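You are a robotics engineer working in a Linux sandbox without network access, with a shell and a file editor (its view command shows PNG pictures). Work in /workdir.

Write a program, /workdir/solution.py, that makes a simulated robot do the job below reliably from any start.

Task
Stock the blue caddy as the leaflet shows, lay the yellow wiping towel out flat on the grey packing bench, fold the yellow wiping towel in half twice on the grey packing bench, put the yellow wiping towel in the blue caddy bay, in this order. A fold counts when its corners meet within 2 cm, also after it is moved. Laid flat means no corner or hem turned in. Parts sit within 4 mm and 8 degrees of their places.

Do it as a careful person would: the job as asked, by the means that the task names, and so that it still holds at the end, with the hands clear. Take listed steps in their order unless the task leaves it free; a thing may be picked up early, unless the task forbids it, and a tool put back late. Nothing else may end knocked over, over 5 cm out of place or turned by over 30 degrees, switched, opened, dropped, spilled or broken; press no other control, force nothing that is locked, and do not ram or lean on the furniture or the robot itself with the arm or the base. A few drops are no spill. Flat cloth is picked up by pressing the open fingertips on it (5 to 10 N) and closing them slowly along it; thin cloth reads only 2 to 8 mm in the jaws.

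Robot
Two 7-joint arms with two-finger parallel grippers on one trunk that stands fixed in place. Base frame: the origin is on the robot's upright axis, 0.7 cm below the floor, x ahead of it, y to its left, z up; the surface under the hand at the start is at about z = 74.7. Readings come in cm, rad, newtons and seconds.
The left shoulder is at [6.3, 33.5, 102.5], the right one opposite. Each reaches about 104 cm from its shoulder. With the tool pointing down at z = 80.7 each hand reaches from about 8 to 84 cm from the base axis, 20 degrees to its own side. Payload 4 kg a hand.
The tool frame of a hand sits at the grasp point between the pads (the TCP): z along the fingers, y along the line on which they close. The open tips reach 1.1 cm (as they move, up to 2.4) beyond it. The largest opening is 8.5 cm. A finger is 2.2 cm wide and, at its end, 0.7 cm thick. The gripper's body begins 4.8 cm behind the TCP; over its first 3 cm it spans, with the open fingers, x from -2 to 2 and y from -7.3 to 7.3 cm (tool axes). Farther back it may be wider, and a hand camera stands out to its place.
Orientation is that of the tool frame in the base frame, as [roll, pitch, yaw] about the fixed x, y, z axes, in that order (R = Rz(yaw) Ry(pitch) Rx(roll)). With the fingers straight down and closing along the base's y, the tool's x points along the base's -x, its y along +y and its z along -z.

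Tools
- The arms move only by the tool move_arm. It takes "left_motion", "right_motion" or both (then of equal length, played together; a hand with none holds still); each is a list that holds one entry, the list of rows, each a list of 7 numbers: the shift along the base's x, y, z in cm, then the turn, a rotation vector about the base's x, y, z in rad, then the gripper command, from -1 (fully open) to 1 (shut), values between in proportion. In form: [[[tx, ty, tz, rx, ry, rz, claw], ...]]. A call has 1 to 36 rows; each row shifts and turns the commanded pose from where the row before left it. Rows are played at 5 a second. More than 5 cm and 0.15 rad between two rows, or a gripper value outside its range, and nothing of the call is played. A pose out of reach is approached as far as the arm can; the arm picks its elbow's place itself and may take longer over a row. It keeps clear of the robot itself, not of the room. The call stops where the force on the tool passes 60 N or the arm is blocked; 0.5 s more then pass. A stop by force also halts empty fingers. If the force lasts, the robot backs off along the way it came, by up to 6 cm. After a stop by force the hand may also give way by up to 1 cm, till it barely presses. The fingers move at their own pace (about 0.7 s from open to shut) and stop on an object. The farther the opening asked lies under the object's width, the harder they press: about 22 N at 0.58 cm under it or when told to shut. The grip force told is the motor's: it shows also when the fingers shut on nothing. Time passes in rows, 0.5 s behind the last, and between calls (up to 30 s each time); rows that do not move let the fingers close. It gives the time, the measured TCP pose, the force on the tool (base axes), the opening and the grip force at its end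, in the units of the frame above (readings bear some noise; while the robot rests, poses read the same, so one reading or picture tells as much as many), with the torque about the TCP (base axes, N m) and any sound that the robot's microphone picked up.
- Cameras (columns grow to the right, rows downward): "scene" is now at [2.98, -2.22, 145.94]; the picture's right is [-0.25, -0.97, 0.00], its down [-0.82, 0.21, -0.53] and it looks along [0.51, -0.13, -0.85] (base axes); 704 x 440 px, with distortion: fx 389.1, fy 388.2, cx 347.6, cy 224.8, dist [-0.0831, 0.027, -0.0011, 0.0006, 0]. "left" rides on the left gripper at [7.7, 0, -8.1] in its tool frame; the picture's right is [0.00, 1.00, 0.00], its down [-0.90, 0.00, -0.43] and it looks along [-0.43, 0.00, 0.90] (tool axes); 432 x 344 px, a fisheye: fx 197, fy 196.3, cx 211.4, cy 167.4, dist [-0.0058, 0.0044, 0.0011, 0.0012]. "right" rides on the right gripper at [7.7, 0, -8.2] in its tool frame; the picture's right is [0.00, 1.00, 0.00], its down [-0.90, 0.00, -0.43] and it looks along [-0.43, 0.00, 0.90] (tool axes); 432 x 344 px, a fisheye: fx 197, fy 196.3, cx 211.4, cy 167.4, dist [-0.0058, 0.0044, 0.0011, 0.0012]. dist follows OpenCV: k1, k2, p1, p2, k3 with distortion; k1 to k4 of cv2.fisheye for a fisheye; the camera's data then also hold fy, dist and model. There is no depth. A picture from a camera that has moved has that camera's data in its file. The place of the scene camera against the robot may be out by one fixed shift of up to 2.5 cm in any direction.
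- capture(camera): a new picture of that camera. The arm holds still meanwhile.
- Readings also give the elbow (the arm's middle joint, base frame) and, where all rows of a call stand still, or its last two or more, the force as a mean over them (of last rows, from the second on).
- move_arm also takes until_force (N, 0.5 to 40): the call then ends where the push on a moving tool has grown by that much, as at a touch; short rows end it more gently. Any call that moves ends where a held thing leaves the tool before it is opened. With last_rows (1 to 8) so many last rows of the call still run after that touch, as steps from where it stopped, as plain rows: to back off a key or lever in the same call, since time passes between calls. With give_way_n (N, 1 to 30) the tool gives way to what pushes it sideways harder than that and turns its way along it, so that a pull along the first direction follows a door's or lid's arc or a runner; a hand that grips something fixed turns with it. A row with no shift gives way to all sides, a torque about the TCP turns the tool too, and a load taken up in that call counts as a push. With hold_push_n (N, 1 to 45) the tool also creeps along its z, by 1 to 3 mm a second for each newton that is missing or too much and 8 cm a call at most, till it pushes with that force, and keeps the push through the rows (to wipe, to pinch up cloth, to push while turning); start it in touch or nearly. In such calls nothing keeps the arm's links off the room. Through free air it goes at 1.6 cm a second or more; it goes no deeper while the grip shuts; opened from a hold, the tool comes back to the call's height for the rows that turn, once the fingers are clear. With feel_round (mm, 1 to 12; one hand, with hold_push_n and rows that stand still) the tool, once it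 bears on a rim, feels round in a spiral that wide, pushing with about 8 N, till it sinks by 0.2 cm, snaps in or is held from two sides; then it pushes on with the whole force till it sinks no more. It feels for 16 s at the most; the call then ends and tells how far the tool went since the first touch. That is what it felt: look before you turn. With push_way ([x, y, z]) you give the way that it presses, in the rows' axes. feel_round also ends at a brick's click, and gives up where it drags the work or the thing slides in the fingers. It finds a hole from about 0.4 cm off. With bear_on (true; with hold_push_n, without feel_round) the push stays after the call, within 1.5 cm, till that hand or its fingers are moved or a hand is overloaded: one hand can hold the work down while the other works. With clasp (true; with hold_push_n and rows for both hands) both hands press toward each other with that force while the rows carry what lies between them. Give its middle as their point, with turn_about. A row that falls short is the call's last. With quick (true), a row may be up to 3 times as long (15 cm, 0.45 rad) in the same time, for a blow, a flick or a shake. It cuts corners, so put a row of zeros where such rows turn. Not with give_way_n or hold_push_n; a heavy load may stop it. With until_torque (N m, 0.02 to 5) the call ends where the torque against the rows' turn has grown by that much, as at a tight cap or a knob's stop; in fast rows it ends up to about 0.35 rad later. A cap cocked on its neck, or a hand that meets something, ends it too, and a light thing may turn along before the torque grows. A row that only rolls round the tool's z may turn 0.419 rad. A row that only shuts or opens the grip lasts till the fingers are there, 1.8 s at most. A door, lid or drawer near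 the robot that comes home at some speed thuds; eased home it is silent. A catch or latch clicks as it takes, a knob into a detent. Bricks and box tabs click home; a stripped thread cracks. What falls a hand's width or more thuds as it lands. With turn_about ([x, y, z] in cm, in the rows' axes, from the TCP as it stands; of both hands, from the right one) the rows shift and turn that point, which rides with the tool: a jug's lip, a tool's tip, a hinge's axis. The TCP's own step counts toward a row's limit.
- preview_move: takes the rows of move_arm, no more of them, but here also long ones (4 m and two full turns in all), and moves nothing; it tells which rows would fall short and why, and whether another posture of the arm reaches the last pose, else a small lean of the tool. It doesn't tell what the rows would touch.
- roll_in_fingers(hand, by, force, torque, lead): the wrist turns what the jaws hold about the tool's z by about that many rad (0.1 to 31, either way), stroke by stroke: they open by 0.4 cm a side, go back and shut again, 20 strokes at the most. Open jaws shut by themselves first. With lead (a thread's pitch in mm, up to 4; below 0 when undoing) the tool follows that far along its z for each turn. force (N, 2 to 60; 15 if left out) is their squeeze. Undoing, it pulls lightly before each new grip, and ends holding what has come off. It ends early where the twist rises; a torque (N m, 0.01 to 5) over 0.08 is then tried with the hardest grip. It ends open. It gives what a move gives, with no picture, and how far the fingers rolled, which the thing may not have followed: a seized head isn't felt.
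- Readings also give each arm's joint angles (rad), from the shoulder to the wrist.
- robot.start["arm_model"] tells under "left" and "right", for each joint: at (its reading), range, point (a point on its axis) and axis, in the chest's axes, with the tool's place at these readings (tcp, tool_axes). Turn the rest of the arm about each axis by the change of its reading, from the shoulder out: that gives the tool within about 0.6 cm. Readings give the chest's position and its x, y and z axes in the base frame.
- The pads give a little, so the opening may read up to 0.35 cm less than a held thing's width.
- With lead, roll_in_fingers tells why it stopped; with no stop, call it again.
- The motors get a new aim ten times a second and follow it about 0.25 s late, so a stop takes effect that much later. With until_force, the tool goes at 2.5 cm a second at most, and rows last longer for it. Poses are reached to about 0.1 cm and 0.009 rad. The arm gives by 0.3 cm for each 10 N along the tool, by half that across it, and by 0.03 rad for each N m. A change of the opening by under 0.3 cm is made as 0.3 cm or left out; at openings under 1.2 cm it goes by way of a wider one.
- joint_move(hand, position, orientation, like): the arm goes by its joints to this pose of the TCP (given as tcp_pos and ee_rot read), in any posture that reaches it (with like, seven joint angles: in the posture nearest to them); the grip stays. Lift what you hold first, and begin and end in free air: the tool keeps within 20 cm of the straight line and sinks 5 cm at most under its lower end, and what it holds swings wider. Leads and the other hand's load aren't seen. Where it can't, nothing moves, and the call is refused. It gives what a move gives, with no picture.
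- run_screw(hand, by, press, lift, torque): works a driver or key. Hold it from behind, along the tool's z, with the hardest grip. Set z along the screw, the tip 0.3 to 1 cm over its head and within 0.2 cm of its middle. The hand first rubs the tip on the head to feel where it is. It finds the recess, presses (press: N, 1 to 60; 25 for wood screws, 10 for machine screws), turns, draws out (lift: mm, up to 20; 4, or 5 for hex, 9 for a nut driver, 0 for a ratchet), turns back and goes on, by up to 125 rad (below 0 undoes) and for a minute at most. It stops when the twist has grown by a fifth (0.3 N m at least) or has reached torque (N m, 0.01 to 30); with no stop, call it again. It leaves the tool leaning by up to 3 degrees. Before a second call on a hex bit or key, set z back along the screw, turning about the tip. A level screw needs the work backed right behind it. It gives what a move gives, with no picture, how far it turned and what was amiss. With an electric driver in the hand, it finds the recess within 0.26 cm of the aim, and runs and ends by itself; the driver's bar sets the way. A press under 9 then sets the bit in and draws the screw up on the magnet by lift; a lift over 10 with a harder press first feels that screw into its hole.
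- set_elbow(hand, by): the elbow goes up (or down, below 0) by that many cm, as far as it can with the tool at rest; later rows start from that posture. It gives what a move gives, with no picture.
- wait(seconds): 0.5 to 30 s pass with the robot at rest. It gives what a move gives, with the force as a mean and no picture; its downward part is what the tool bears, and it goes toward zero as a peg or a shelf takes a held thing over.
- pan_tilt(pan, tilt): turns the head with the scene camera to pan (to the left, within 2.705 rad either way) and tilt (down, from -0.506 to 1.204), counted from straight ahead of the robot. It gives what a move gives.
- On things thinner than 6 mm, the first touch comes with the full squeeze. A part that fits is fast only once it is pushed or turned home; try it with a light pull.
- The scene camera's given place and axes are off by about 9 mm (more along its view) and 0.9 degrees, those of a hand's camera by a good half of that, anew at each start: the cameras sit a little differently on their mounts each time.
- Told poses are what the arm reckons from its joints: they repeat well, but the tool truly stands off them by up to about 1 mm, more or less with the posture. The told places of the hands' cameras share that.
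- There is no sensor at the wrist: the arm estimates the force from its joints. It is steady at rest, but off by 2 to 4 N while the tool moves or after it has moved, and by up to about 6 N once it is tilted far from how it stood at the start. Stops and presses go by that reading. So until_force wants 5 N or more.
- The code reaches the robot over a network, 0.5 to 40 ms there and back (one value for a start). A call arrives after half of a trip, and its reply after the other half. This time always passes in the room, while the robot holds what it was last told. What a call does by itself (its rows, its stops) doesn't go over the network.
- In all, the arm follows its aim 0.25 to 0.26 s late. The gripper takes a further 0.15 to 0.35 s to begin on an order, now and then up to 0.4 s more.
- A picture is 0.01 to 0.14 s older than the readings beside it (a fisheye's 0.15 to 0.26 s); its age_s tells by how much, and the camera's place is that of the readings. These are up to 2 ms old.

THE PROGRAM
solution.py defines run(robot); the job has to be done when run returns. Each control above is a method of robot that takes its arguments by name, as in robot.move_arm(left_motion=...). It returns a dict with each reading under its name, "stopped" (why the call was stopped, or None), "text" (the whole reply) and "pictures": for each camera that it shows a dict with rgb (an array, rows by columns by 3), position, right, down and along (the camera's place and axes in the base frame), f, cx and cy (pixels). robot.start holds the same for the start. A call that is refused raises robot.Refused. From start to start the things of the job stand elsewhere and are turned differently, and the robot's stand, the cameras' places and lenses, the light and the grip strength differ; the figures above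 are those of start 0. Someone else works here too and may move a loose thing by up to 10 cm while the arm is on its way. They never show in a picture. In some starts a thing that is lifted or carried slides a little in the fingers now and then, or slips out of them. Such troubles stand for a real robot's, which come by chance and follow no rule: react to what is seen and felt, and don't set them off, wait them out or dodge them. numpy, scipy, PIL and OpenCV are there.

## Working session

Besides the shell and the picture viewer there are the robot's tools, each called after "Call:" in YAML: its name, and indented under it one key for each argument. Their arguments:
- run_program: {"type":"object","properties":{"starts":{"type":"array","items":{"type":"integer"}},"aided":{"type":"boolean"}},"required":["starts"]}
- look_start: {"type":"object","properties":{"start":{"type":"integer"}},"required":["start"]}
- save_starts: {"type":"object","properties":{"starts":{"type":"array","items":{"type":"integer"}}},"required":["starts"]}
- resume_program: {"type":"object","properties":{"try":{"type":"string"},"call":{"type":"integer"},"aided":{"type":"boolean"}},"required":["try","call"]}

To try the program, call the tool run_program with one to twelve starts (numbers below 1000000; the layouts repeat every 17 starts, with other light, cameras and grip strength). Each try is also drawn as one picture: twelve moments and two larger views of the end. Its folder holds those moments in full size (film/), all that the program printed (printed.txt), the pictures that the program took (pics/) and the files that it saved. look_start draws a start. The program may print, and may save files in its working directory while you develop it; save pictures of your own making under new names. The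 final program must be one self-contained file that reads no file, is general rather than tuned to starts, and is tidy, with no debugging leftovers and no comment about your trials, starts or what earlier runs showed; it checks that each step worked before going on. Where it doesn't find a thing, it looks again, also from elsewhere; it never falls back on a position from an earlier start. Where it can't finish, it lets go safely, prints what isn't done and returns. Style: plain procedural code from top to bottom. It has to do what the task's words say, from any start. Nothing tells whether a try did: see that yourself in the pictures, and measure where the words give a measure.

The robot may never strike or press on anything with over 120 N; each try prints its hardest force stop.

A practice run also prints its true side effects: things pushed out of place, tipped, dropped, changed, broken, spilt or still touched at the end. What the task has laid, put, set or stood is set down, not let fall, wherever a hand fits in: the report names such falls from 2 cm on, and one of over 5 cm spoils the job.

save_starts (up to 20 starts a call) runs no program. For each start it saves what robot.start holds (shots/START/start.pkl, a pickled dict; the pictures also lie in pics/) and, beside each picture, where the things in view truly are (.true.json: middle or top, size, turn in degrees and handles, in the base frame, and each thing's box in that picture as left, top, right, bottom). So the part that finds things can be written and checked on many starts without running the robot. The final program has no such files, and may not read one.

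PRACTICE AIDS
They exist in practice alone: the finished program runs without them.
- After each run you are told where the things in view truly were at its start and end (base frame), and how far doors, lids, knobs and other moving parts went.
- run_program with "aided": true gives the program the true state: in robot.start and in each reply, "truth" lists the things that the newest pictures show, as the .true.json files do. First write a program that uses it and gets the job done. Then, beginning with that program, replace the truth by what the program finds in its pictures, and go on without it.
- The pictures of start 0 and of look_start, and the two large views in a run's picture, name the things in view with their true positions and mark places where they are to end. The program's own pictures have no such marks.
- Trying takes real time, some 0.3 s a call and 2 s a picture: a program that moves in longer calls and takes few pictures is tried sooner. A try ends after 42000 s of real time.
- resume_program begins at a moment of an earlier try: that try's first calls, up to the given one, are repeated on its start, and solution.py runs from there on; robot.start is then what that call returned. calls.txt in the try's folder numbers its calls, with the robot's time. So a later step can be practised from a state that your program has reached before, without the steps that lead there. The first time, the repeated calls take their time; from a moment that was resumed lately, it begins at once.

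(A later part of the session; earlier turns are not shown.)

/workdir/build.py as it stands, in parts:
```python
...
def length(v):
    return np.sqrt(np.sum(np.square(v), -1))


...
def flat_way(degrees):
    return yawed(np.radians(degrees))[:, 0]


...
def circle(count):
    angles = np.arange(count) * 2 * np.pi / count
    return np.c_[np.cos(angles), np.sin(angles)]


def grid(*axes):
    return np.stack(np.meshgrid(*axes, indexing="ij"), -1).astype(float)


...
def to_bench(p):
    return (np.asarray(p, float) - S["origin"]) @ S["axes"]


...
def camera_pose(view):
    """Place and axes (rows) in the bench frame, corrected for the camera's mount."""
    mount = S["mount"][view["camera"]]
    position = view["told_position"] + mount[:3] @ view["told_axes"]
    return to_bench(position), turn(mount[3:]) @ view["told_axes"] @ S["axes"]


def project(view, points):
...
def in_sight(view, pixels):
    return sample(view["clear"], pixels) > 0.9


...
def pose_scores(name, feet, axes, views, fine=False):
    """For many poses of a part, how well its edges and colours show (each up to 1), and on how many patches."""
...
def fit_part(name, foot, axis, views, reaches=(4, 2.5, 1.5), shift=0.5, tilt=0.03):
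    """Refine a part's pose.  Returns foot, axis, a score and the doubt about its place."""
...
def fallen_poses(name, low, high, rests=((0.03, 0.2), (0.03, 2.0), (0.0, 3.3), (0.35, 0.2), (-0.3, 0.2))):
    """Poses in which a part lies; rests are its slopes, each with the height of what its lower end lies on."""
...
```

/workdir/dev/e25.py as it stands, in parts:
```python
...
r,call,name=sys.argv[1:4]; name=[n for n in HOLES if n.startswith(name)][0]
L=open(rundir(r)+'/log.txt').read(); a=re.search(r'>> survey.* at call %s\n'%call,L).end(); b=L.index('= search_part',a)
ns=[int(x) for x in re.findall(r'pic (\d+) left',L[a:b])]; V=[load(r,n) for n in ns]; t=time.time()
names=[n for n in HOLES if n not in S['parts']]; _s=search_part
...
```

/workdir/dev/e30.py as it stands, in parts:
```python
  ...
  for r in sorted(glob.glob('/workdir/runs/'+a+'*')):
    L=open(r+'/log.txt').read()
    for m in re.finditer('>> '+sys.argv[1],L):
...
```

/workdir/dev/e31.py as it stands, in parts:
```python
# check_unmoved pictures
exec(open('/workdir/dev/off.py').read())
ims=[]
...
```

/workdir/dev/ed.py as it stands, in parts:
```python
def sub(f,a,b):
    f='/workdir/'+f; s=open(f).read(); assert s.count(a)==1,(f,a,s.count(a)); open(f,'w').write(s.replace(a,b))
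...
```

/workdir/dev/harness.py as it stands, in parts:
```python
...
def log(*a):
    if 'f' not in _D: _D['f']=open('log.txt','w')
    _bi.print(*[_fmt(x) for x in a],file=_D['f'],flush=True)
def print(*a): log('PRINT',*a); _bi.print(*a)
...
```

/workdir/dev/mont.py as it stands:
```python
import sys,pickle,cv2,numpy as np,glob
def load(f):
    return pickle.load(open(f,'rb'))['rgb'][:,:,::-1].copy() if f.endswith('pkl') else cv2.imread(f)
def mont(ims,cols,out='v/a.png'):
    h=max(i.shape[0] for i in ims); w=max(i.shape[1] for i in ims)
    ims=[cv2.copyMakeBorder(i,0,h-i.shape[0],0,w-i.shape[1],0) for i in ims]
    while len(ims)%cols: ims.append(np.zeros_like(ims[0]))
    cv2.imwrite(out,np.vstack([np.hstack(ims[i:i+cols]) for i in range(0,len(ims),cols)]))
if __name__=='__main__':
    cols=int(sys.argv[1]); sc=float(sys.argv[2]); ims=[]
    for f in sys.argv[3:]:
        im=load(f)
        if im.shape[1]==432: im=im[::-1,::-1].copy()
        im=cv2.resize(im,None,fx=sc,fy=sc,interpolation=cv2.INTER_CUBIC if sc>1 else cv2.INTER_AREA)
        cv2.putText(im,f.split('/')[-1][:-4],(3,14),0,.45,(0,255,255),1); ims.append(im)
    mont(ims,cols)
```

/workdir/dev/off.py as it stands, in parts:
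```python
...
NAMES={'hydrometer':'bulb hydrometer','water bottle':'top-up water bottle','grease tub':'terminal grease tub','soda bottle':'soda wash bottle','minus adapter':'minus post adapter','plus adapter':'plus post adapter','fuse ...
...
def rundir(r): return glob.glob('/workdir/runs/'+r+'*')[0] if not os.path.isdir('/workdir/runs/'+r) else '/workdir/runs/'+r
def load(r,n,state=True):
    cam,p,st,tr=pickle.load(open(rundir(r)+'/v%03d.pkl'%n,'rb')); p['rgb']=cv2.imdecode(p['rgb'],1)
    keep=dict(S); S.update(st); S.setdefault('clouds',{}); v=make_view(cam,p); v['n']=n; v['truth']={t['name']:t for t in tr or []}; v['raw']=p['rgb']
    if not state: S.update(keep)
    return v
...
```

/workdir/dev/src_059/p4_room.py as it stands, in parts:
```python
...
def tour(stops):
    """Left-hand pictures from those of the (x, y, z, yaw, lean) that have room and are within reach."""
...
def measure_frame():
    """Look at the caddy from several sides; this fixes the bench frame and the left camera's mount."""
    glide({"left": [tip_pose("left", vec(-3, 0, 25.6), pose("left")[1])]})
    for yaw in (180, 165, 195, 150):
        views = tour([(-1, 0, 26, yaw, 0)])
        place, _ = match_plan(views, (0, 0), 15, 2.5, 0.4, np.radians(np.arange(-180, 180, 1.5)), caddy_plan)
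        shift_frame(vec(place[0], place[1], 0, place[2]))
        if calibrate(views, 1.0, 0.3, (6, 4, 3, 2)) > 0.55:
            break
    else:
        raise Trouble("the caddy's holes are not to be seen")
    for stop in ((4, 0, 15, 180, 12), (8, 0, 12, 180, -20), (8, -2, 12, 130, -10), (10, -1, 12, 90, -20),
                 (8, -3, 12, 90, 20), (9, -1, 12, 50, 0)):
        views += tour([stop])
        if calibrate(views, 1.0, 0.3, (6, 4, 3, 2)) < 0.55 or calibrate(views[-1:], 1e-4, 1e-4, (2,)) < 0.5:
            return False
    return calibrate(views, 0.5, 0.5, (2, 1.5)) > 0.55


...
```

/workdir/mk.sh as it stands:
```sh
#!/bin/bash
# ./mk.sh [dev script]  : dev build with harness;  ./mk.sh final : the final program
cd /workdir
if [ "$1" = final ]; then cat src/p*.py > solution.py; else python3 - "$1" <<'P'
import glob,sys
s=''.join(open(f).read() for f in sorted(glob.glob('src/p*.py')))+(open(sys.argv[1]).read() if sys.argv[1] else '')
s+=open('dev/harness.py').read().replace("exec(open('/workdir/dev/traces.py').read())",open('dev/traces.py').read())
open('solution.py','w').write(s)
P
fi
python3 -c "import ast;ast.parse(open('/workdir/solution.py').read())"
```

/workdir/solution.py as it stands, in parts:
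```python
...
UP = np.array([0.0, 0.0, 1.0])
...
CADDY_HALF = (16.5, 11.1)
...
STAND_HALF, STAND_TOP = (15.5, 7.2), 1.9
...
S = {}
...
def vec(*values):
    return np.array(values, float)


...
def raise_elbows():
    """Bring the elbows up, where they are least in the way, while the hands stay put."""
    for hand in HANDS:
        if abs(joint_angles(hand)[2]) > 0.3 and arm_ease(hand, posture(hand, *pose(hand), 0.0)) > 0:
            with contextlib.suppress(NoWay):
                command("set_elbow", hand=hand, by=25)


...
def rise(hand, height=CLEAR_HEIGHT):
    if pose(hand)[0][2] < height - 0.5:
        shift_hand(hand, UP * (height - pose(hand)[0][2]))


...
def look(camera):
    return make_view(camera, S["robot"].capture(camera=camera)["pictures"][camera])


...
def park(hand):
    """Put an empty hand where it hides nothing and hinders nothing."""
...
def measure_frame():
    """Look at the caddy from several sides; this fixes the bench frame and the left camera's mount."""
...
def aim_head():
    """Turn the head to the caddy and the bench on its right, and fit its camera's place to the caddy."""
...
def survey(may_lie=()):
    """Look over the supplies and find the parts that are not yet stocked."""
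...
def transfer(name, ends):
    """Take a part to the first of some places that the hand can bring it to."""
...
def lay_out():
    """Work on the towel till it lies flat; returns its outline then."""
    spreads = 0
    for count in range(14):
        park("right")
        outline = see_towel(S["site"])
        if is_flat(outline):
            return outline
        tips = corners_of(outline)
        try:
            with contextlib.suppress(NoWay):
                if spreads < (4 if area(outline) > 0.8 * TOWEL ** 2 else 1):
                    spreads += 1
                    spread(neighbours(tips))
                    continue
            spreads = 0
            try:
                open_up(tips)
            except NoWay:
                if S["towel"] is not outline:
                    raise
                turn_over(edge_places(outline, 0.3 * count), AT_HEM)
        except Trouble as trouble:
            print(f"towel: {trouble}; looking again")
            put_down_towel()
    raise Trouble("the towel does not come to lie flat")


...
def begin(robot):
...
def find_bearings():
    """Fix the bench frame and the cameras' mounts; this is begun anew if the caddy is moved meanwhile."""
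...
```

View /workdir/v/a.png

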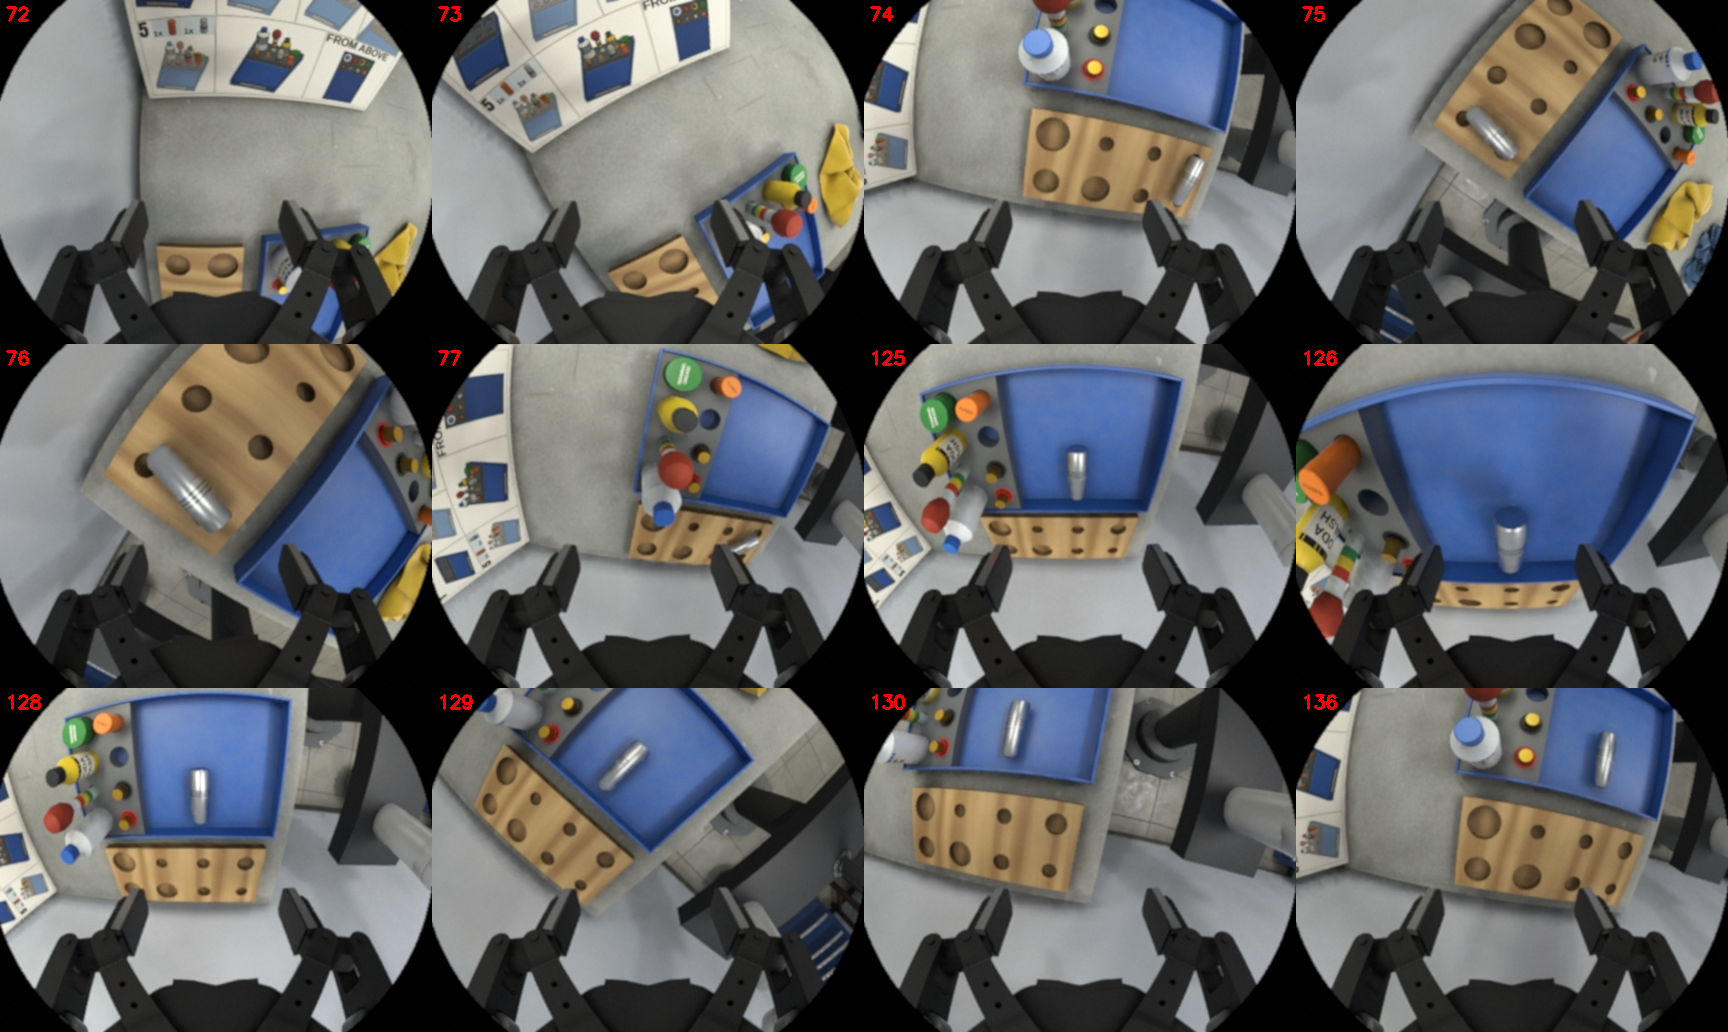

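```bash
cd /workdir && cat > dev/e32.py <<'E'
# list surveys in which some part lies
exec(open('/workdir/dev/off.py').read())
out=[]
for d in sorted(glob.glob('/workdir/runs/0[3-9]*')):
    if not os.path.exists(d+'/log.txt'): continue
    L=open(d+'/log.txt').read()
    for m in re.finditer(r'>> survey (.*)at call (\d+)\n',L):
        b=L.find('= search_part',m.end())
        if b<0: continue
        ns=[int(x) for x in re.findall(r'pic (\d+) left',L[m.end():b])]
        if len(ns)<6 or not os.path.exists(d+'/v%03d.pkl'%ns[0]): continue
        T={}
        for n in ns: T.update({t['name']:t for t in pickle.load(open(d+'/v%03d.pkl'%n,'rb'))[3] or []})
        ly=[(n,T[m_]['tilt']) for n,m_ in NAMES.items() if m_ in T and T[m_]['tilt']>15]
        if ly: out.append((os.path.basename(d),m[2],ns,ly))
pickle.dump(out,open('/workdir/dev/lying.pkl','wb'))
import collections
print(collections.Counter(n for o in out for n,_ in o[3]))
for o in out:
    if any(n=='brush' for n,_ in o[3]): print(o[0],o[1],o[3])
E
python3 dev/e32.py; df -h /workdir | tail -1
```

```text
Counter({'fuse tube': 16, 'grease tub': 15, 'water bottle': 13, 'minus adapter': 12, 'brush': 8, 'plus adapter': 7, 'soda bottle': 3, 'hydrometer': 2})
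061_start138 209 [('brush', 89)]
061_start138 243 [('brush', 90)]
061_start138 275 [('brush', 90)]
061_start138 306 [('brush', 90)]
061_start138 340 [('brush', 90)]
061_start138 386 [('brush', 90)]
061_start138 409 [('brush', 90)]
061_start138 440 [('brush', 90)]
/dev/vda        252G  7.4G   74G  10% /
```

```bash
cd /workdir && cat dev/d10.py; cat > dev/e33.py <<'E'
exec(open('/workdir/dev/off.py').read())
name='brush'
for r,call,ns,ly in pickle.load(open('/workdir/dev/lying.pkl','rb')):
    if name not in dict(ly) or call not in ('209','243','386'): continue
    V=[load(r,n) for n in ns]; T={k:x for v in V for k,x in v['truth'].items()}; t=T[NAMES[name]]; m=to_bench(t['centre'])
    print(r,call,m,t['tilt'],t['yaw'],{k:v for k,v in t.items() if k not in('centre','tilt','yaw','box','name')})
    ax=np.array([flat_way(a) for a in range(0,360,3)]); F=[];A=[]
    for d in grid(*[np.arange(-.4,.5,.2)]*3).reshape(-1,3): F.append(m+d-4.3*ax); A.append(ax)
    F,A=np.vstack(F),np.vstack(A); e,c,_=pose_scores(name,F,A,V); k=np.argmax(e*c); print(' near truth',F[k],A[k],e[k],c[k],fit_part(name,F[k],A[k],V,tilt=.05))
    k2=np.argmax(e*c*(A@A[k]<0)); print(' reversed',e[k2],c[k2],fit_part(name,F[k2],A[k2],V,tilt=.05))
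    F,A=fallen_poses(name,m-4,m+4); e,c,_=pose_scores(name,F,A,V)
    for k in np.argsort(-e*c)[:4]: print('  grid',F[k]+4.3*A[k],A[k],e[k].round(2),c[k].round(2))
E
python3 dev/e33.py
```

```text
def dev_run(robot):
    global glide
    begin(robot); find_bearings(); survey()
    rng=np.random.default_rng(int(abs(robot.start['left_tcp_pos'][0])*1000)); todo=list(rng.choice(list(HOLES),3,replace=False)); real=glide; now=[None]
    def glide(paths,step=4.0,**k):
        P=paths.get('left',[])
        if S['hold'] is not None and len(P)>4 and now[0] in todo and step==2.0:
            todo.remove(now[0]); i=int(rng.uniform(.25,.9)*len(P)); hold=S['hold']; S['hold']=None; log('DROP',now[0],P[i][0]+P[i][1]@hold[0])
            Q=[(p+UP*min(1.0*j,2.5),R) for j,(p,R) in enumerate(P)]
            real({'left':Q[:max(i-2,1)]+[(*q,hold[2]+1) for q in Q[max(i-2,1):i+1]]},3.0); S['hold']=hold; real({'left':[(*pose('left'),0.)]}) if 0 else 0
            S['hold']=None; raise Slip('dropped on purpose')
        return real(paths,step,**k)
    for name in HOLES:
        now[0]=name
        try: stock_part(name)
        except Trouble as t: print('GAVE UP',t)
    park("left"); look("scene")
061_start138 209 [-11.39  20.82   3.53] 89 -10.0 {'size': [3.0, 3.0, 8.6], 'foot_top_z': [76.1, 80.4]}
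 near truth [-11.79  16.32   3.33] [0. 1. 0.] 0.16965046552343105 0.9279515489618829 (array([-12.16,  16.48,   3.29]), array([0.11, 0.99, 0.02]), 0.2754415183594597, 0.04908753416864522)
 reversed 0.1368685189283119 0.9505813283827699 (array([-11.39,  24.93,   3.63]), array([-0.09, -1.  , -0.04]), 0.2908418204521723, 0.04715775914114205)
  grid [-11.19  18.92   3.06] [-0.94  0.    0.34] 0.22 0.81
  grid [-11.19  18.22   3.06] [-0.94  0.    0.34] 0.22 0.81
  grid [-15.39  19.62   2.88] [ 0.96  0.   -0.3 ] 0.18 0.93
  grid [-15.39  20.32   2.88] [ 0.96  0.   -0.3 ] 0.17 0.93
061_start138 243 [-8.5  20.52  3.53] 90 -44.0 {'size': [3.0, 3.0, 8.6], 'foot_top_z': [76.3, 80.3]}
 near truth [-5.86 23.56  3.73] [-0.71 -0.71  0.  ] 0.17318359323980387 0.9613145075806784 (array([-6.  , 23.7 ,  3.47]), array([-0.66, -0.75,  0.03]), 0.28149586232385726, 0.047236332015295805)
 reversed 0.14100419136229903 0.9587766933441162 (array([-12.1 ,  17.97,   3.47]), array([ 0.79,  0.62, -0.  ]), 0.2783155096901705, 0.04590875273473125)
  grid [-11.8   17.92   2.88] [-0.68 -0.68 -0.3 ] 0.23 0.86
  grid [-11.8   17.92   2.88] [-0.83 -0.48 -0.3 ] 0.22 0.87
  grid [-12.5   17.92   2.88] [-0.68 -0.68 -0.3 ] 0.22 0.87
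  grid [-5.5  18.62  3.06] [-0.24  0.91  0.34] 0.23 0.8
061_start138 386 [-4.15  4.65  2.13] 90 2.0 {'size': [3.0, 3.0, 8.6], 'foot_top_z': [74.8, 79.0]}
 near truth [-4.15  0.15  2.33] [0. 1. 0.] 0.1556890963137835 0.897925867617709 (array([-4.1 ,  0.24,  2.07]), array([0.01, 1.  , 0.  ]), 0.28389565357552643, 0.036529864508236566)
 reversed 0.15204942986309766 0.8395924905333856 (array([-3.31,  8.87,  2.63]), array([-0.06, -1.  , -0.03]), 0.24443894896783114, 0.04020635900748633)
  grid [-3.95  4.15  2.88] [-0.   -0.96 -0.3 ] 0.14 0.84
  grid [-3.95  4.15  2.88] [-0.25 -0.92 -0.3 ] 0.11 0.79
  grid [-4.65  4.15  2.88] [-0.   -0.96 -0.3 ] 0.12 0.73
  grid [-4.65  4.15  1.81] [0.   1.   0.03] 0.11 0.8
```

```bash
cd /workdir && python3 - <<'E'
exec(open('/workdir/dev/ed.py').read())
sub('p9_run','''    park("right")
    for _ in range(3):
        if measure_frame():
            park("left")
            if aim_head():
                return
        rise("left")
''','''    S["wall"] = CADDY_HALF[1] + 2 * STAND_HALF[1] + 5  # till it is measured: just beyond the stand
    for _ in range(3):
        with contextlib.suppress(Trouble):
            park("right")
            if measure_frame():
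                park("left")
                if aim_head():
                    return
        rise("left")
        raise_elbows()
''')
E
cat dev/ed.py | head -20
cat > dev/d20.py <<'E'
def dev_run(robot):
    global place_parts, refind, is_gone
    begin(robot); find_bearings(); survey()
    rng=np.random.default_rng(int(abs(robot.start['left_tcp_pos'][0])*1000)); name='brush'; keep=dict(S['parts'])
    def place_parts(views,*a): log('= search_part KNOWN',keep[name]); S['parts']=dict(keep)
    def refind(n,v): return (*S['parts'][n],1.,0.)
    for spot in ((-5,0,.5),(26,rng.uniform(-8,8),0),(24,rng.uniform(10,18),0),(-6,-2,.5)):
        ends=[]
        for k in range(12):
            ax=flat_way(rng.uniform(0,360)); ends.append((vec(*spot)+UP*1.48-4.3*ax,ax))
        try: transfer(name,ends)
        except Trouble as t: print('GAVE UP',t); break
        keep=dict(S['parts']); survey([name])
E
./mk.sh dev/d20.py; grep -n "S\[\"wall\"\] = CADDY" solution.py
```

```text
def sub(f,a,b):
    f='/workdir/'+f; s=open(f).read(); assert s.count(a)==1,(f,a,s.count(a)); open(f,'w').write(s.replace(a,b))
def redef(f,name,new):
    import re
    f='/workdir/'+f; s=open(f).read(); m=re.search(r'^def %s\(.*?\n(?=\n\n|\n*\Z)'%name,s,re.S|re.M); assert m,name
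    open(f,'w').write(s[:m.start()]+new.lstrip('\n')+s[m.end()+(0 if new else 2):])Traceback (most recent call last):
  File "<stdin>", line 2, in <module>
  File "<string>", line 2, in sub
FileNotFoundError: [Errno 2] No such file or directory: '/workdir/p9_run'
```

```bash
cd /workdir && python3 - <<'E'
exec(open('/workdir/dev/ed.py').read())
sub('src/p9_run.py','''    park("right")
    for _ in range(3):
        if measure_frame():
            park("left")
            if aim_head():
                return
        rise("left")
''','''    S["wall"] = CADDY_HALF[1] + 2 * STAND_HALF[1] + 5  # till it is measured: just beyond the stand
    for _ in range(3):
        with contextlib.suppress(Trouble):
            park("right")
            if measure_frame():
                park("left")
                if aim_head():
                    return
        rise("left")
        raise_elbows()
''')
sub('src/p4_room.py','''        views = tour([(-1, 0, 26, yaw, 0)])
''','''        views = tour([(-1, 0, 26, yaw, 0)]) or [look("left")]
''')
E
./mk.sh dev/d20.py; grep -n "S\[\"wall\"\] = CADDY" solution.py
```

```text
2255:    S["wall"] = CADDY_HALF[1] + 2 * STAND_HALF[1] + 5  # till it is measured: just beyond the stand
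```

Call:
run_program:
  starts: [131,3,8,14,21,40]
  aided: true

```text
start 131: the program ran to its end; ended at 294 s after 165 calls; force stops 0; side effects: none; picture: runs/062_start131/film.png
truly, at the start (base frame, cm): soda wash bottle middle [43.7, 60.8, 80.5], turned 48.0 degrees; top-up water bottle middle [53.3, 54.8, 81.5], turned -78.0 degrees; terminal grease tub middle [71.3, 58.2, 76.9], turned 114.0 degrees; bulb hydrometer middle [35.6, 59.2, 81.9], turned -9.0 degrees; spare fuse tube middle [61.3, 64.2, 77.6], turned 97.0 degrees; plus post adapter middle [37.6, 51.5, 77.1], turned -78.0 degrees; minus post adapter middle [24.8, 45.1, 76.6], turned -7.0 degrees; terminal brush middle [22.9, 56.1, 78.5], turned 116.0 degrees; yellow wiping towel middle [51.5, 9.8, 76.1], its own corners [[50.6, 5.7, 74.5], [41.3, 8.9, 74.5], [46.3, 17.5, 76.5], [62.7, 0.0, 74.5]], 30% lying open; grey packing bench top [72.4, 2.8, 74.2], turned -78.0 degrees; blue caddy bay top [40.3, 34.0, 74.7], turned -78.0 degrees; supplies stand middle [40.8, 56.1, 75.2], turned -78.0 degrees; blue call-out caddy middle [45.7, 35.1, 76.0], turned -78.0 degrees; blue work t-shirt middle [58.7, -21.9, 78.3], its own corners (two of the hem, then the upper outer ends) [[60.3, -7.7, 74.4], [60.5, -21.5, 74.3], [49.5, -15.0, 74.5], [65.0, -13.5, 74.3]], the middle of its top edge [60.8, -35.7, 75.1], 13% lying open
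truly, at the end (base frame, cm): soda wash bottle middle [43.7, 60.8, 80.5], turned 48.0 degrees; top-up water bottle middle [53.3, 54.8, 81.5], turned -78.0 degrees; terminal grease tub middle [71.3, 58.2, 76.9], turned 114.0 degrees; bulb hydrometer middle [35.6, 59.2, 81.9], turned -9.0 degrees; spare fuse tube middle [61.3, 64.2, 77.6], turned 97.0 degrees; plus post adapter middle [37.6, 51.5, 77.1], turned -78.0 degrees; minus post adapter middle [24.8, 45.1, 76.6], turned -7.0 degrees; terminal brush middle [70.3, 42.6, 75.7], turned 168.0 degrees; yellow wiping towel middle [51.5, 9.8, 76.1], its own corners [[50.6, 5.7, 74.5], [41.3, 8.9, 74.5], [46.3, 17.5, 76.5], [62.7, 0.0, 74.5]], 30% lying open; grey packing bench top [72.4, 2.8, 74.2], turned -78.0 degrees; blue caddy bay top [40.3, 34.0, 74.7], turned -78.0 degrees; blue call-out caddy middle [45.7, 35.1, 76.0], turned -78.0 degrees; supplies stand middle [40.8, 56.1, 75.2], turned -78.0 degrees; call-out leaflet middle [93.1, 52.0, 87.5], turned -79.0 degrees; blue work t-shirt middle [58.7, -21.9, 78.3], its own corners (two of the hem, then the upper outer ends) [[60.3, -7.7, 74.4], [60.5, -21.5, 74.3], [49.5, -15.0, 74.5], [65.0, -13.5, 74.3]], the middle of its top edge [60.8, -35.7, 75.1], 13% lying open
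GAVE UP the fingers did not get the brush

start 3: the program ran to its end; ended at 360 s after 192 calls; force stops 0; side effects: none; picture: runs/062_start3/film.png
truly, at the start (base frame, cm): soda wash bottle middle [68.1, 30.7, 80.9], turned -103.0 degrees; top-up water bottle middle [66.4, 23.3, 81.9], turned -103.0 degrees; terminal grease tub middle [60.3, 32.5, 77.9], turned -103.0 degrees; bulb hydrometer middle [84.1, 19.1, 81.9], turned -19.0 degrees; spare fuse tube middle [52.4, 34.2, 78.5], turned -103.0 degrees; plus post adapter middle [38.4, 35.1, 77.1], turned 122.0 degrees; minus post adapter middle [66.2, 36.5, 77.1], turned -153.0 degrees; terminal brush middle [43.0, 28.6, 79.5], turned -103.0 degrees; yellow wiping towel middle [46.0, -16.9, 76.6], its own corners [[43.5, -20.2, 75.0], [36.4, -13.5, 75.0], [44.5, -7.8, 76.9], [52.2, -30.5, 75.0]], 30% lying open; grey packing bench top [62.1, -32.0, 74.7], turned -103.0 degrees; blue caddy bay top [45.9, 9.8, 75.2], turned -103.0 degrees; blue call-out caddy middle [51.3, 8.6, 76.5], turned -103.0 degrees; supplies stand middle [55.5, 29.6, 75.6], turned -103.0 degrees
truly, at the end (base frame, cm): soda wash bottle middle [68.1, 30.7, 80.9], turned -103.0 degrees; top-up water bottle middle [66.4, 23.3, 81.9], turned -103.0 degrees; terminal grease tub middle [60.3, 32.5, 77.9], turned -103.0 degrees; bulb hydrometer middle [84.1, 19.1, 81.9], turned -19.0 degrees; spare fuse tube middle [52.4, 34.2, 78.5], turned -103.0 degrees; plus post adapter middle [38.4, 35.1, 77.1], turned 122.0 degrees; minus post adapter middle [66.2, 36.5, 77.1], turned -153.0 degrees; terminal brush middle [44.9, 7.9, 76.7], turned -94.0 degrees; yellow wiping towel middle [46.0, -16.9, 76.6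], its own corners [[43.5, -20.2, 75.0], [36.4, -13.5, 75.0], [44.5, -7.8, 76.9], [52.2, -30.5, 75.0]], 30% lying open; grey packing bench top [62.1, -32.0, 74.7], turned -103.0 degrees; blue caddy bay top [45.9, 9.8, 75.2], turned -103.0 degrees; supplies stand middle [55.5, 29.6, 75.6], turned -103.0 degrees; blue call-out caddy middle [51.3, 8.6, 76.5], turned -103.0 degrees; blue work t-shirt middle [39.5, -48.7, 78.8], its own corners (two of the hem, then the upper outer ends) [[46.7, -36.5, 74.9], [41.2, -49.1, 74.8], [33.9, -38.7, 74.9], [48.7, -43.7, 74.8]], the middle of its top edge [35.6, -62.1, 75.6], 13% lying open; call-out leaflet middle [101.4, 6.5, 88.0], turned -103.0 degrees

start 8: the program ran to its end; ended at 332 s after 167 calls; force stops 0; side effects: none; picture: runs/062_start8/film.png
truly, at the start (base frame, cm): soda wash bottle middle [63.9, 48.8, 80.3], turned -86.0 degrees; top-up water bottle middle [64.4, 41.2, 81.3], turned -86.0 degrees; terminal grease tub middle [80.9, 45.9, 76.7], turned 164.0 degrees; bulb hydrometer middle [55.9, 46.9, 81.7], turned -62.0 degrees; spare fuse tube middle [55.7, 53.1, 77.4], turned -132.0 degrees; plus post adapter middle [35.9, 35.6, 76.4], turned -1.0 degrees; minus post adapter middle [72.6, 45.9, 76.4], turned -85.0 degrees; terminal brush middle [34.4, 47.5, 78.3], turned 51.0 degrees; yellow wiping towel middle [56.2, -3.1, 75.9], its own corners [[54.8, -7.0, 74.3], [46.0, -2.5, 74.3], [52.2, 5.2, 76.3], [66.0, -14.4, 74.3]], 30% lying open; grey packing bench top [75.9, -13.0, 74.0], turned -86.0 degrees; blue caddy bay top [48.6, 22.4, 74.5], turned -86.0 degrees; supplies stand middle [52.2, 44.2, 75.0], turned -86.0 degrees; blue call-out caddy middle [54.0, 22.8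, 75.8], turned -86.0 degrees; blue work t-shirt middle [58.9, -35.5, 78.1], its own corners (two of the hem, then the upper outer ends) [[62.4, -21.7, 74.2], [60.7, -35.4, 74.1], [50.7, -27.4, 74.3], [66.3, -28.1, 74.1]], the middle of its top edge [58.9, -49.5, 74.9], 13% lying open
truly, at the end (base frame, cm): soda wash bottle middle [63.9, 48.8, 80.3], turned -86.0 degrees; top-up water bottle middle [64.4, 41.2, 81.3], turned -86.0 degrees; terminal grease tub middle [81.1, 46.7, 76.7], turned 164.0 degrees; bulb hydrometer middle [55.9, 46.9, 81.7], turned -62.0 degrees; spare fuse tube middle [55.7, 53.1, 77.4], turned -132.0 degrees; plus post adapter middle [35.9, 35.6, 76.4], turned -1.0 degrees; minus post adapter middle [72.6, 45.9, 76.4], turned -85.0 degrees; terminal brush middle [50.6, 21.5, 76.0], turned 129.0 degrees; yellow wiping towel middle [56.2, -3.1, 75.9], its own corners [[54.8, -7.0, 74.3], [46.0, -2.5, 74.3], [52.2, 5.2, 76.3], [66.0, -14.4, 74.3]], 30% lying open; grey packing bench top [75.9, -13.0, 74.0], turned -86.0 degrees; blue caddy bay top [48.6, 22.4, 74.5], turned -86.0 degrees; blue call-out caddy middle [54.0, 22.8, 75.8], turned -86.0 degrees; supplies stand middle [52.2, 44.2, 75.0], turned -86.0 degrees; blue work t-shirt middle [58.9, -35.5, 78.1], its own corners (two of the hem, then the upper outer ends) [[62.4, -21.7, 74.2], [60.7, -35.4, 74.1], [50.7, -27.4, 74.3], [66.3, -28.1, 74.1]], the middle of its top edge [58.9, -49.5, 74.9], 13% lying open
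GAVE UP the fingers lost their hold

start 14: the program ran to its end; ended at 315 s after 158 calls; force stops 0; side effects: none; picture: runs/062_start14/film.png
truly, at the start (base frame, cm): soda wash bottle middle [59.4, 48.3, 79.3], turned 140.0 degrees; top-up water bottle middle [67.5, 47.2, 80.3], turned 36.0 degrees; terminal grease tub middle [42.8, 51.0, 76.8], turned -82.0 degrees; bulb hydrometer middle [43.9, 43.5, 81.3], turned -82.0 degrees; spare fuse tube middle [34.9, 49.9, 77.4], turned -82.0 degrees; plus post adapter middle [22.3, 47.8, 76.0], turned -115.0 degrees; minus post adapter middle [35.8, 55.2, 76.0], turned -167.0 degrees; terminal brush middle [21.5, 37.9, 77.9], turned 39.0 degrees; yellow wiping towel middle [47.0, -0.2, 75.5], its own corners [[45.9, -4.2, 73.9], [36.8, -0.4, 73.9], [42.4, 7.8, 75.8], [57.6, -10.7, 73.9]], 30% lying open; grey packing bench top [67.4, -8.6, 73.6], turned -82.0 degrees; blue caddy bay top [37.5, 24.7, 74.1], turned -82.0 degrees; supplies stand middle [39.4, 46.7, 74.5], turned -82.0 degrees; blue call-out caddy middle [42.9, 25.5, 75.4], turned -82.0 degrees; call-out leaflet middle [90.5, 41.3, 86.8], turned -82.0 degrees
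truly, at the end (base frame, cm): soda wash bottle middle [59.4, 48.3, 79.3], turned 140.0 degrees; top-up water bottle middle [68.8, 46.5, 80.3], turned 35.0 degrees; terminal grease tub middle [42.8, 51.0, 76.8], turned -82.0 degrees; bulb hydrometer middle [43.9, 43.5, 81.3], turned -82.0 degrees; spare fuse tube middle [34.9, 49.9, 77.4], turned -82.0 degrees; plus post adapter middle [22.3, 47.8, 76.0], turned -115.0 degrees; minus post adapter middle [35.8, 55.2, 76.0], turned -167.0 degrees; terminal brush middle [64.0, 47.0, 75.1], turned 150.0 degrees; yellow wiping towel middle [47.0, -0.2, 75.5], its own corners [[45.9, -4.2, 73.9], [36.8, -0.4, 73.9], [42.4, 7.8, 75.8], [57.6, -10.7, 73.9]], 30% lying open; grey packing bench top [67.4, -8.6, 73.6], turned -82.0 degrees; blue caddy bay top [37.5, 24.7, 74.1], turned -82.0 degrees; supplies stand middle [39.4, 46.7, 74.5], turned -82.0 degrees; blue call-out caddy middle [42.9, 25.5, 75.4], turned -82.0 degrees; blue work t-shirt middle [52.2, -32.2, 77.7], its own corners (two of the hem, then the upper outer ends) [[54.6, -18.2, 73.7], [54.0, -32.0, 73.7], [43.4, -24.8, 73.8], [59.0, -24.3, 73.7]], the middle of its top edge [53.3, -46.1, 74.5], 13% lying open; call-out leaflet middle [90.5, 41.3, 86.8], turned -82.0 degrees
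GAVE UP the brush cannot be reached or has no room round it

start 21: the program ran to its end; ended at 369 s after 193 calls; force stops 0; side effects: none; picture: runs/062_start21/film.png
truly, at the start (base frame, cm): soda wash bottle middle [62.4, 48.5, 80.4], turned -87.0 degrees; top-up water bottle middle [62.8, 40.9, 81.4], turned -87.0 degrees; terminal grease tub middle [54.4, 48.0, 77.4], turned -87.0 degrees; bulb hydrometer middle [54.8, 40.4, 81.9], turned -87.0 degrees; spare fuse tube middle [46.4, 47.6, 78.0], turned -87.0 degrees; plus post adapter middle [73.7, 35.5, 76.6], turned 34.0 degrees; minus post adapter middle [31.5, 40.0, 76.6], turned 2.0 degrees; terminal brush middle [38.8, 39.5, 79.0], turned -87.0 degrees; yellow wiping towel middle [54.7, -3.1, 76.1], its own corners [[53.2, -7.1, 74.5], [44.5, -2.6, 74.5], [50.6, 5.2, 76.4], [64.5, -14.3, 74.5]], 30% lying open; grey packing bench top [74.4, -12.9, 74.2], turned -86.0 degrees; blue caddy bay top [46.8, 22.4, 74.7], turned -86.0 degrees; supplies stand middle [50.6, 44.0, 75.1], turned -87.0 degrees; blue call-out caddy middle [52.3, 22.8, 76.0], turned -86.0 degrees; blue work t-shirt middle [57.6, -35.5, 78.3], its own corners (two of the hem, then the upper outer ends) [[61.0, -21.6, 74.4], [59.5, -35.4, 74.3], [49.4, -27.5, 74.4], [65.0, -28.0, 74.3]], the middle of its top edge [57.8, -49.4, 75.1], 13% lying open
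truly, at the end (base frame, cm): soda wash bottle middle [62.4, 48.5, 80.4], turned -87.0 degrees; top-up water bottle middle [62.8, 40.9, 81.4], turned -87.0 degrees; terminal grease tub middle [54.4, 48.0, 77.4], turned -87.0 degrees; bulb hydrometer middle [54.8, 40.4, 81.9], turned -87.0 degrees; spare fuse tube middle [46.4, 47.6, 78.0], turned -87.0 degrees; plus post adapter middle [73.7, 35.5, 76.6], turned 34.0 degrees; minus post adapter middle [31.5, 40.0, 76.6], turned 2.0 degrees; terminal brush middle [46.6, 20.2, 76.2], turned 112.0 degrees; yellow wiping towel middle [54.7, -3.1, 76.1], its own corners [[53.2, -7.1, 74.5], [44.5, -2.6, 74.5], [50.6, 5.2, 76.4], [64.5, -14.3, 74.5]], 30% lying open; grey packing bench top [74.4, -12.9, 74.2], turned -86.0 degrees; blue caddy bay top [46.8, 22.4, 74.7], turned -86.0 degrees; supplies stand middle [50.6, 44.0, 75.1], turned -87.0 degrees; blue call-out caddy middle [52.3, 22.8, 76.0], turned -86.0 degrees; blue work t-shirt middle [57.6, -35.5, 78.3], its own corners (two of the hem, then the upper outer ends) [[61.0, -21.6, 74.4], [59.5, -35.4, 74.3], [49.4, -27.5, 74.4], [65.0, -28.0, 74.3]], the middle of its top edge [57.8, -49.4, 75.1], 13% lying open; call-out leaflet middle [100.8, 35.3, 87.5], turned -86.0 degrees

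start 40: the program ran to its end; ended at 345 s after 191 calls; force stops 0; side effects: none; picture: runs/062_start40/film.png
truly, at the start (base frame, cm): soda wash bottle middle [54.9, 60.2, 79.8], turned -82.0 degrees; top-up water bottle middle [56.0, 52.7, 80.8], turned -82.0 degrees; terminal grease tub middle [73.5, 63.9, 76.2], turned -81.0 degrees; bulb hydrometer middle [47.4, 60.3, 81.2], turned -15.0 degrees; spare fuse tube middle [69.9, 46.6, 76.9], turned -4.0 degrees; plus post adapter middle [40.1, 50.4, 76.4], turned -82.0 degrees; minus post adapter middle [25.4, 52.8, 75.9], turned 109.0 degrees; terminal brush middle [26.8, 45.8, 77.8], turned 154.0 degrees; yellow wiping towel middle [51.2, 7.9, 75.4], its own corners [[50.0, 3.8, 73.8], [41.0, 7.7, 73.8], [46.6, 15.9, 75.8], [61.8, -2.6, 73.8]], 30% lying open; grey packing bench top [71.6, -0.5, 73.5], turned -82.0 degrees; blue caddy bay top [41.7, 32.8, 74.0], turned -82.0 degrees; supplies stand middle [43.5, 54.7, 74.5], turned -82.0 degrees; blue call-out caddy middle [47.0, 33.5, 75.3], turned -82.0 degrees; blue work t-shirt middle [56.3, -24.2, 77.6], its own corners (two of the hem, then the upper outer ends) [[58.8, -10.2, 73.7], [58.1, -24.0, 73.7], [47.6, -16.8, 73.8], [63.1, -16.2, 73.6]], the middle of its top edge [57.4, -38.1, 74.4], 13% lying open
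truly, at the end (base frame, cm): soda wash bottle middle [54.9, 60.2, 79.8], turned -82.0 degrees; top-up water bottle middle [56.0, 52.7, 80.8], turned -82.0 degrees; terminal grease tub middle [73.5, 63.9, 76.2], turned -81.0 degrees; bulb hydrometer middle [47.4, 60.3, 81.2], turned -15.0 degrees; spare fuse tube middle [69.9, 46.6, 76.9], turned -4.0 degrees; plus post adapter middle [40.1, 50.4, 76.4], turned -82.0 degrees; minus post adapter middle [25.4, 52.8, 75.9], turned 109.0 degrees; terminal brush middle [41.2, 30.7, 75.5], turned 110.0 degrees; yellow wiping towel middle [51.2, 7.9, 75.4], its own corners [[50.0, 3.8, 73.8], [41.0, 7.7, 73.8], [46.6, 15.9, 75.8], [61.8, -2.6, 73.8]], 30% lying open; grey packing bench top [71.6, -0.5, 73.5], turned -82.0 degrees; blue caddy bay top [41.7, 32.8, 74.0], turned -82.0 degrees; supplies stand middle [43.5, 54.7, 74.5], turned -82.0 degrees; blue call-out caddy middle [47.0, 33.5, 75.3], turned -82.0 degrees; blue work t-shirt middle [56.3, -24.2, 77.6], its own corners (two of the hem, then the upper outer ends) [[58.8, -10.2, 73.7], [58.1, -24.0, 73.7], [47.6, -16.8, 73.8], [63.1, -16.2, 73.6]], the middle of its top edge [57.4, -38.1, 74.4], 13% lying open; call-out leaflet middle [94.7, 49.3, 86.8], turned -82.0 degrees
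```

```bash
cd /workdir && python3 dev/e32.py | head -1; grep -h "^   #\([3-9]\|1[0-9]\) .* l " runs/062_start131/log.txt | sed 's/F \[.*\] w//' | cut -c1-100; cat > dev/bb.py <<'E'
# benchmark cases for the lying brush
def cases(name='brush'):
    for r,call,ns,ly in pickle.load(open('/workdir/dev/lying.pkl','rb')):
        if name not in dict(ly) or (r,call) in (('061_start138','275'),('061_start138','340'),('061_start138','409'),('061_start138','440')): continue
        V=[load(r,n) for n in ns]; T={k:x for v in V for k,x in v['truth'].items()}; t=T[NAMES[name]]; m=to_bench(t['centre'])
        L=open(rundir(r)+'/log.txt').read(); k=re.search(r'at call %s\n.*?KNOWN \(\[.*?\] \[(.*?)\]'%call,L,re.S)
        ax=flat_way(t['yaw']+90)@S['axes']
        if k: a=np.array(k[1].split(),float); ax=a if abs(ax@a)<.9 else ax*np.sign(ax@a)
        S.setdefault('fallen',set())
        yield r,call,V,m,ax,bool(k)
E
python3 - <<'E'
exec(open('/workdir/dev/off.py').read()); exec(open('/workdir/dev/bb.py').read())
ims=[];W=170
for i,(r,call,V,m,ax,k) in enumerate(cases()):
    if i not in (0,1,3,5,6,9,12): continue
    row=[]
    for v in V:
        px=project(v,m)
        if not in_sight(v,px[None])[0]: continue
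        kk=W/(v['f']*14/length(camera_pose(v)[0]-m)); M=np.array([[kk,0,W/2-kk*px[0]],[0,kk,W/2-kk*px[1]]])
        im=cv2.warpAffine(np.ascontiguousarray(v['raw'][:,:,::-1]),M,(W,W),flags=cv2.INTER_CUBIC); cv2.circle(im,tuple((M@np.r_[project(v,m+6.3*ax),1]).astype(int).tolist()),2,(0,0,255),-1); row.append(im)
    ims+=(row+[0*im]*9)[:8]
mont(ims,8)
E
```

```text
Counter({'brush': 29, 'fuse tube': 16, 'grease tub': 15, 'water bottle': 13, 'minus adapter': 12, 'plus adapter': 7, 'soda bottle': 3, 'hydrometer': 2})
```

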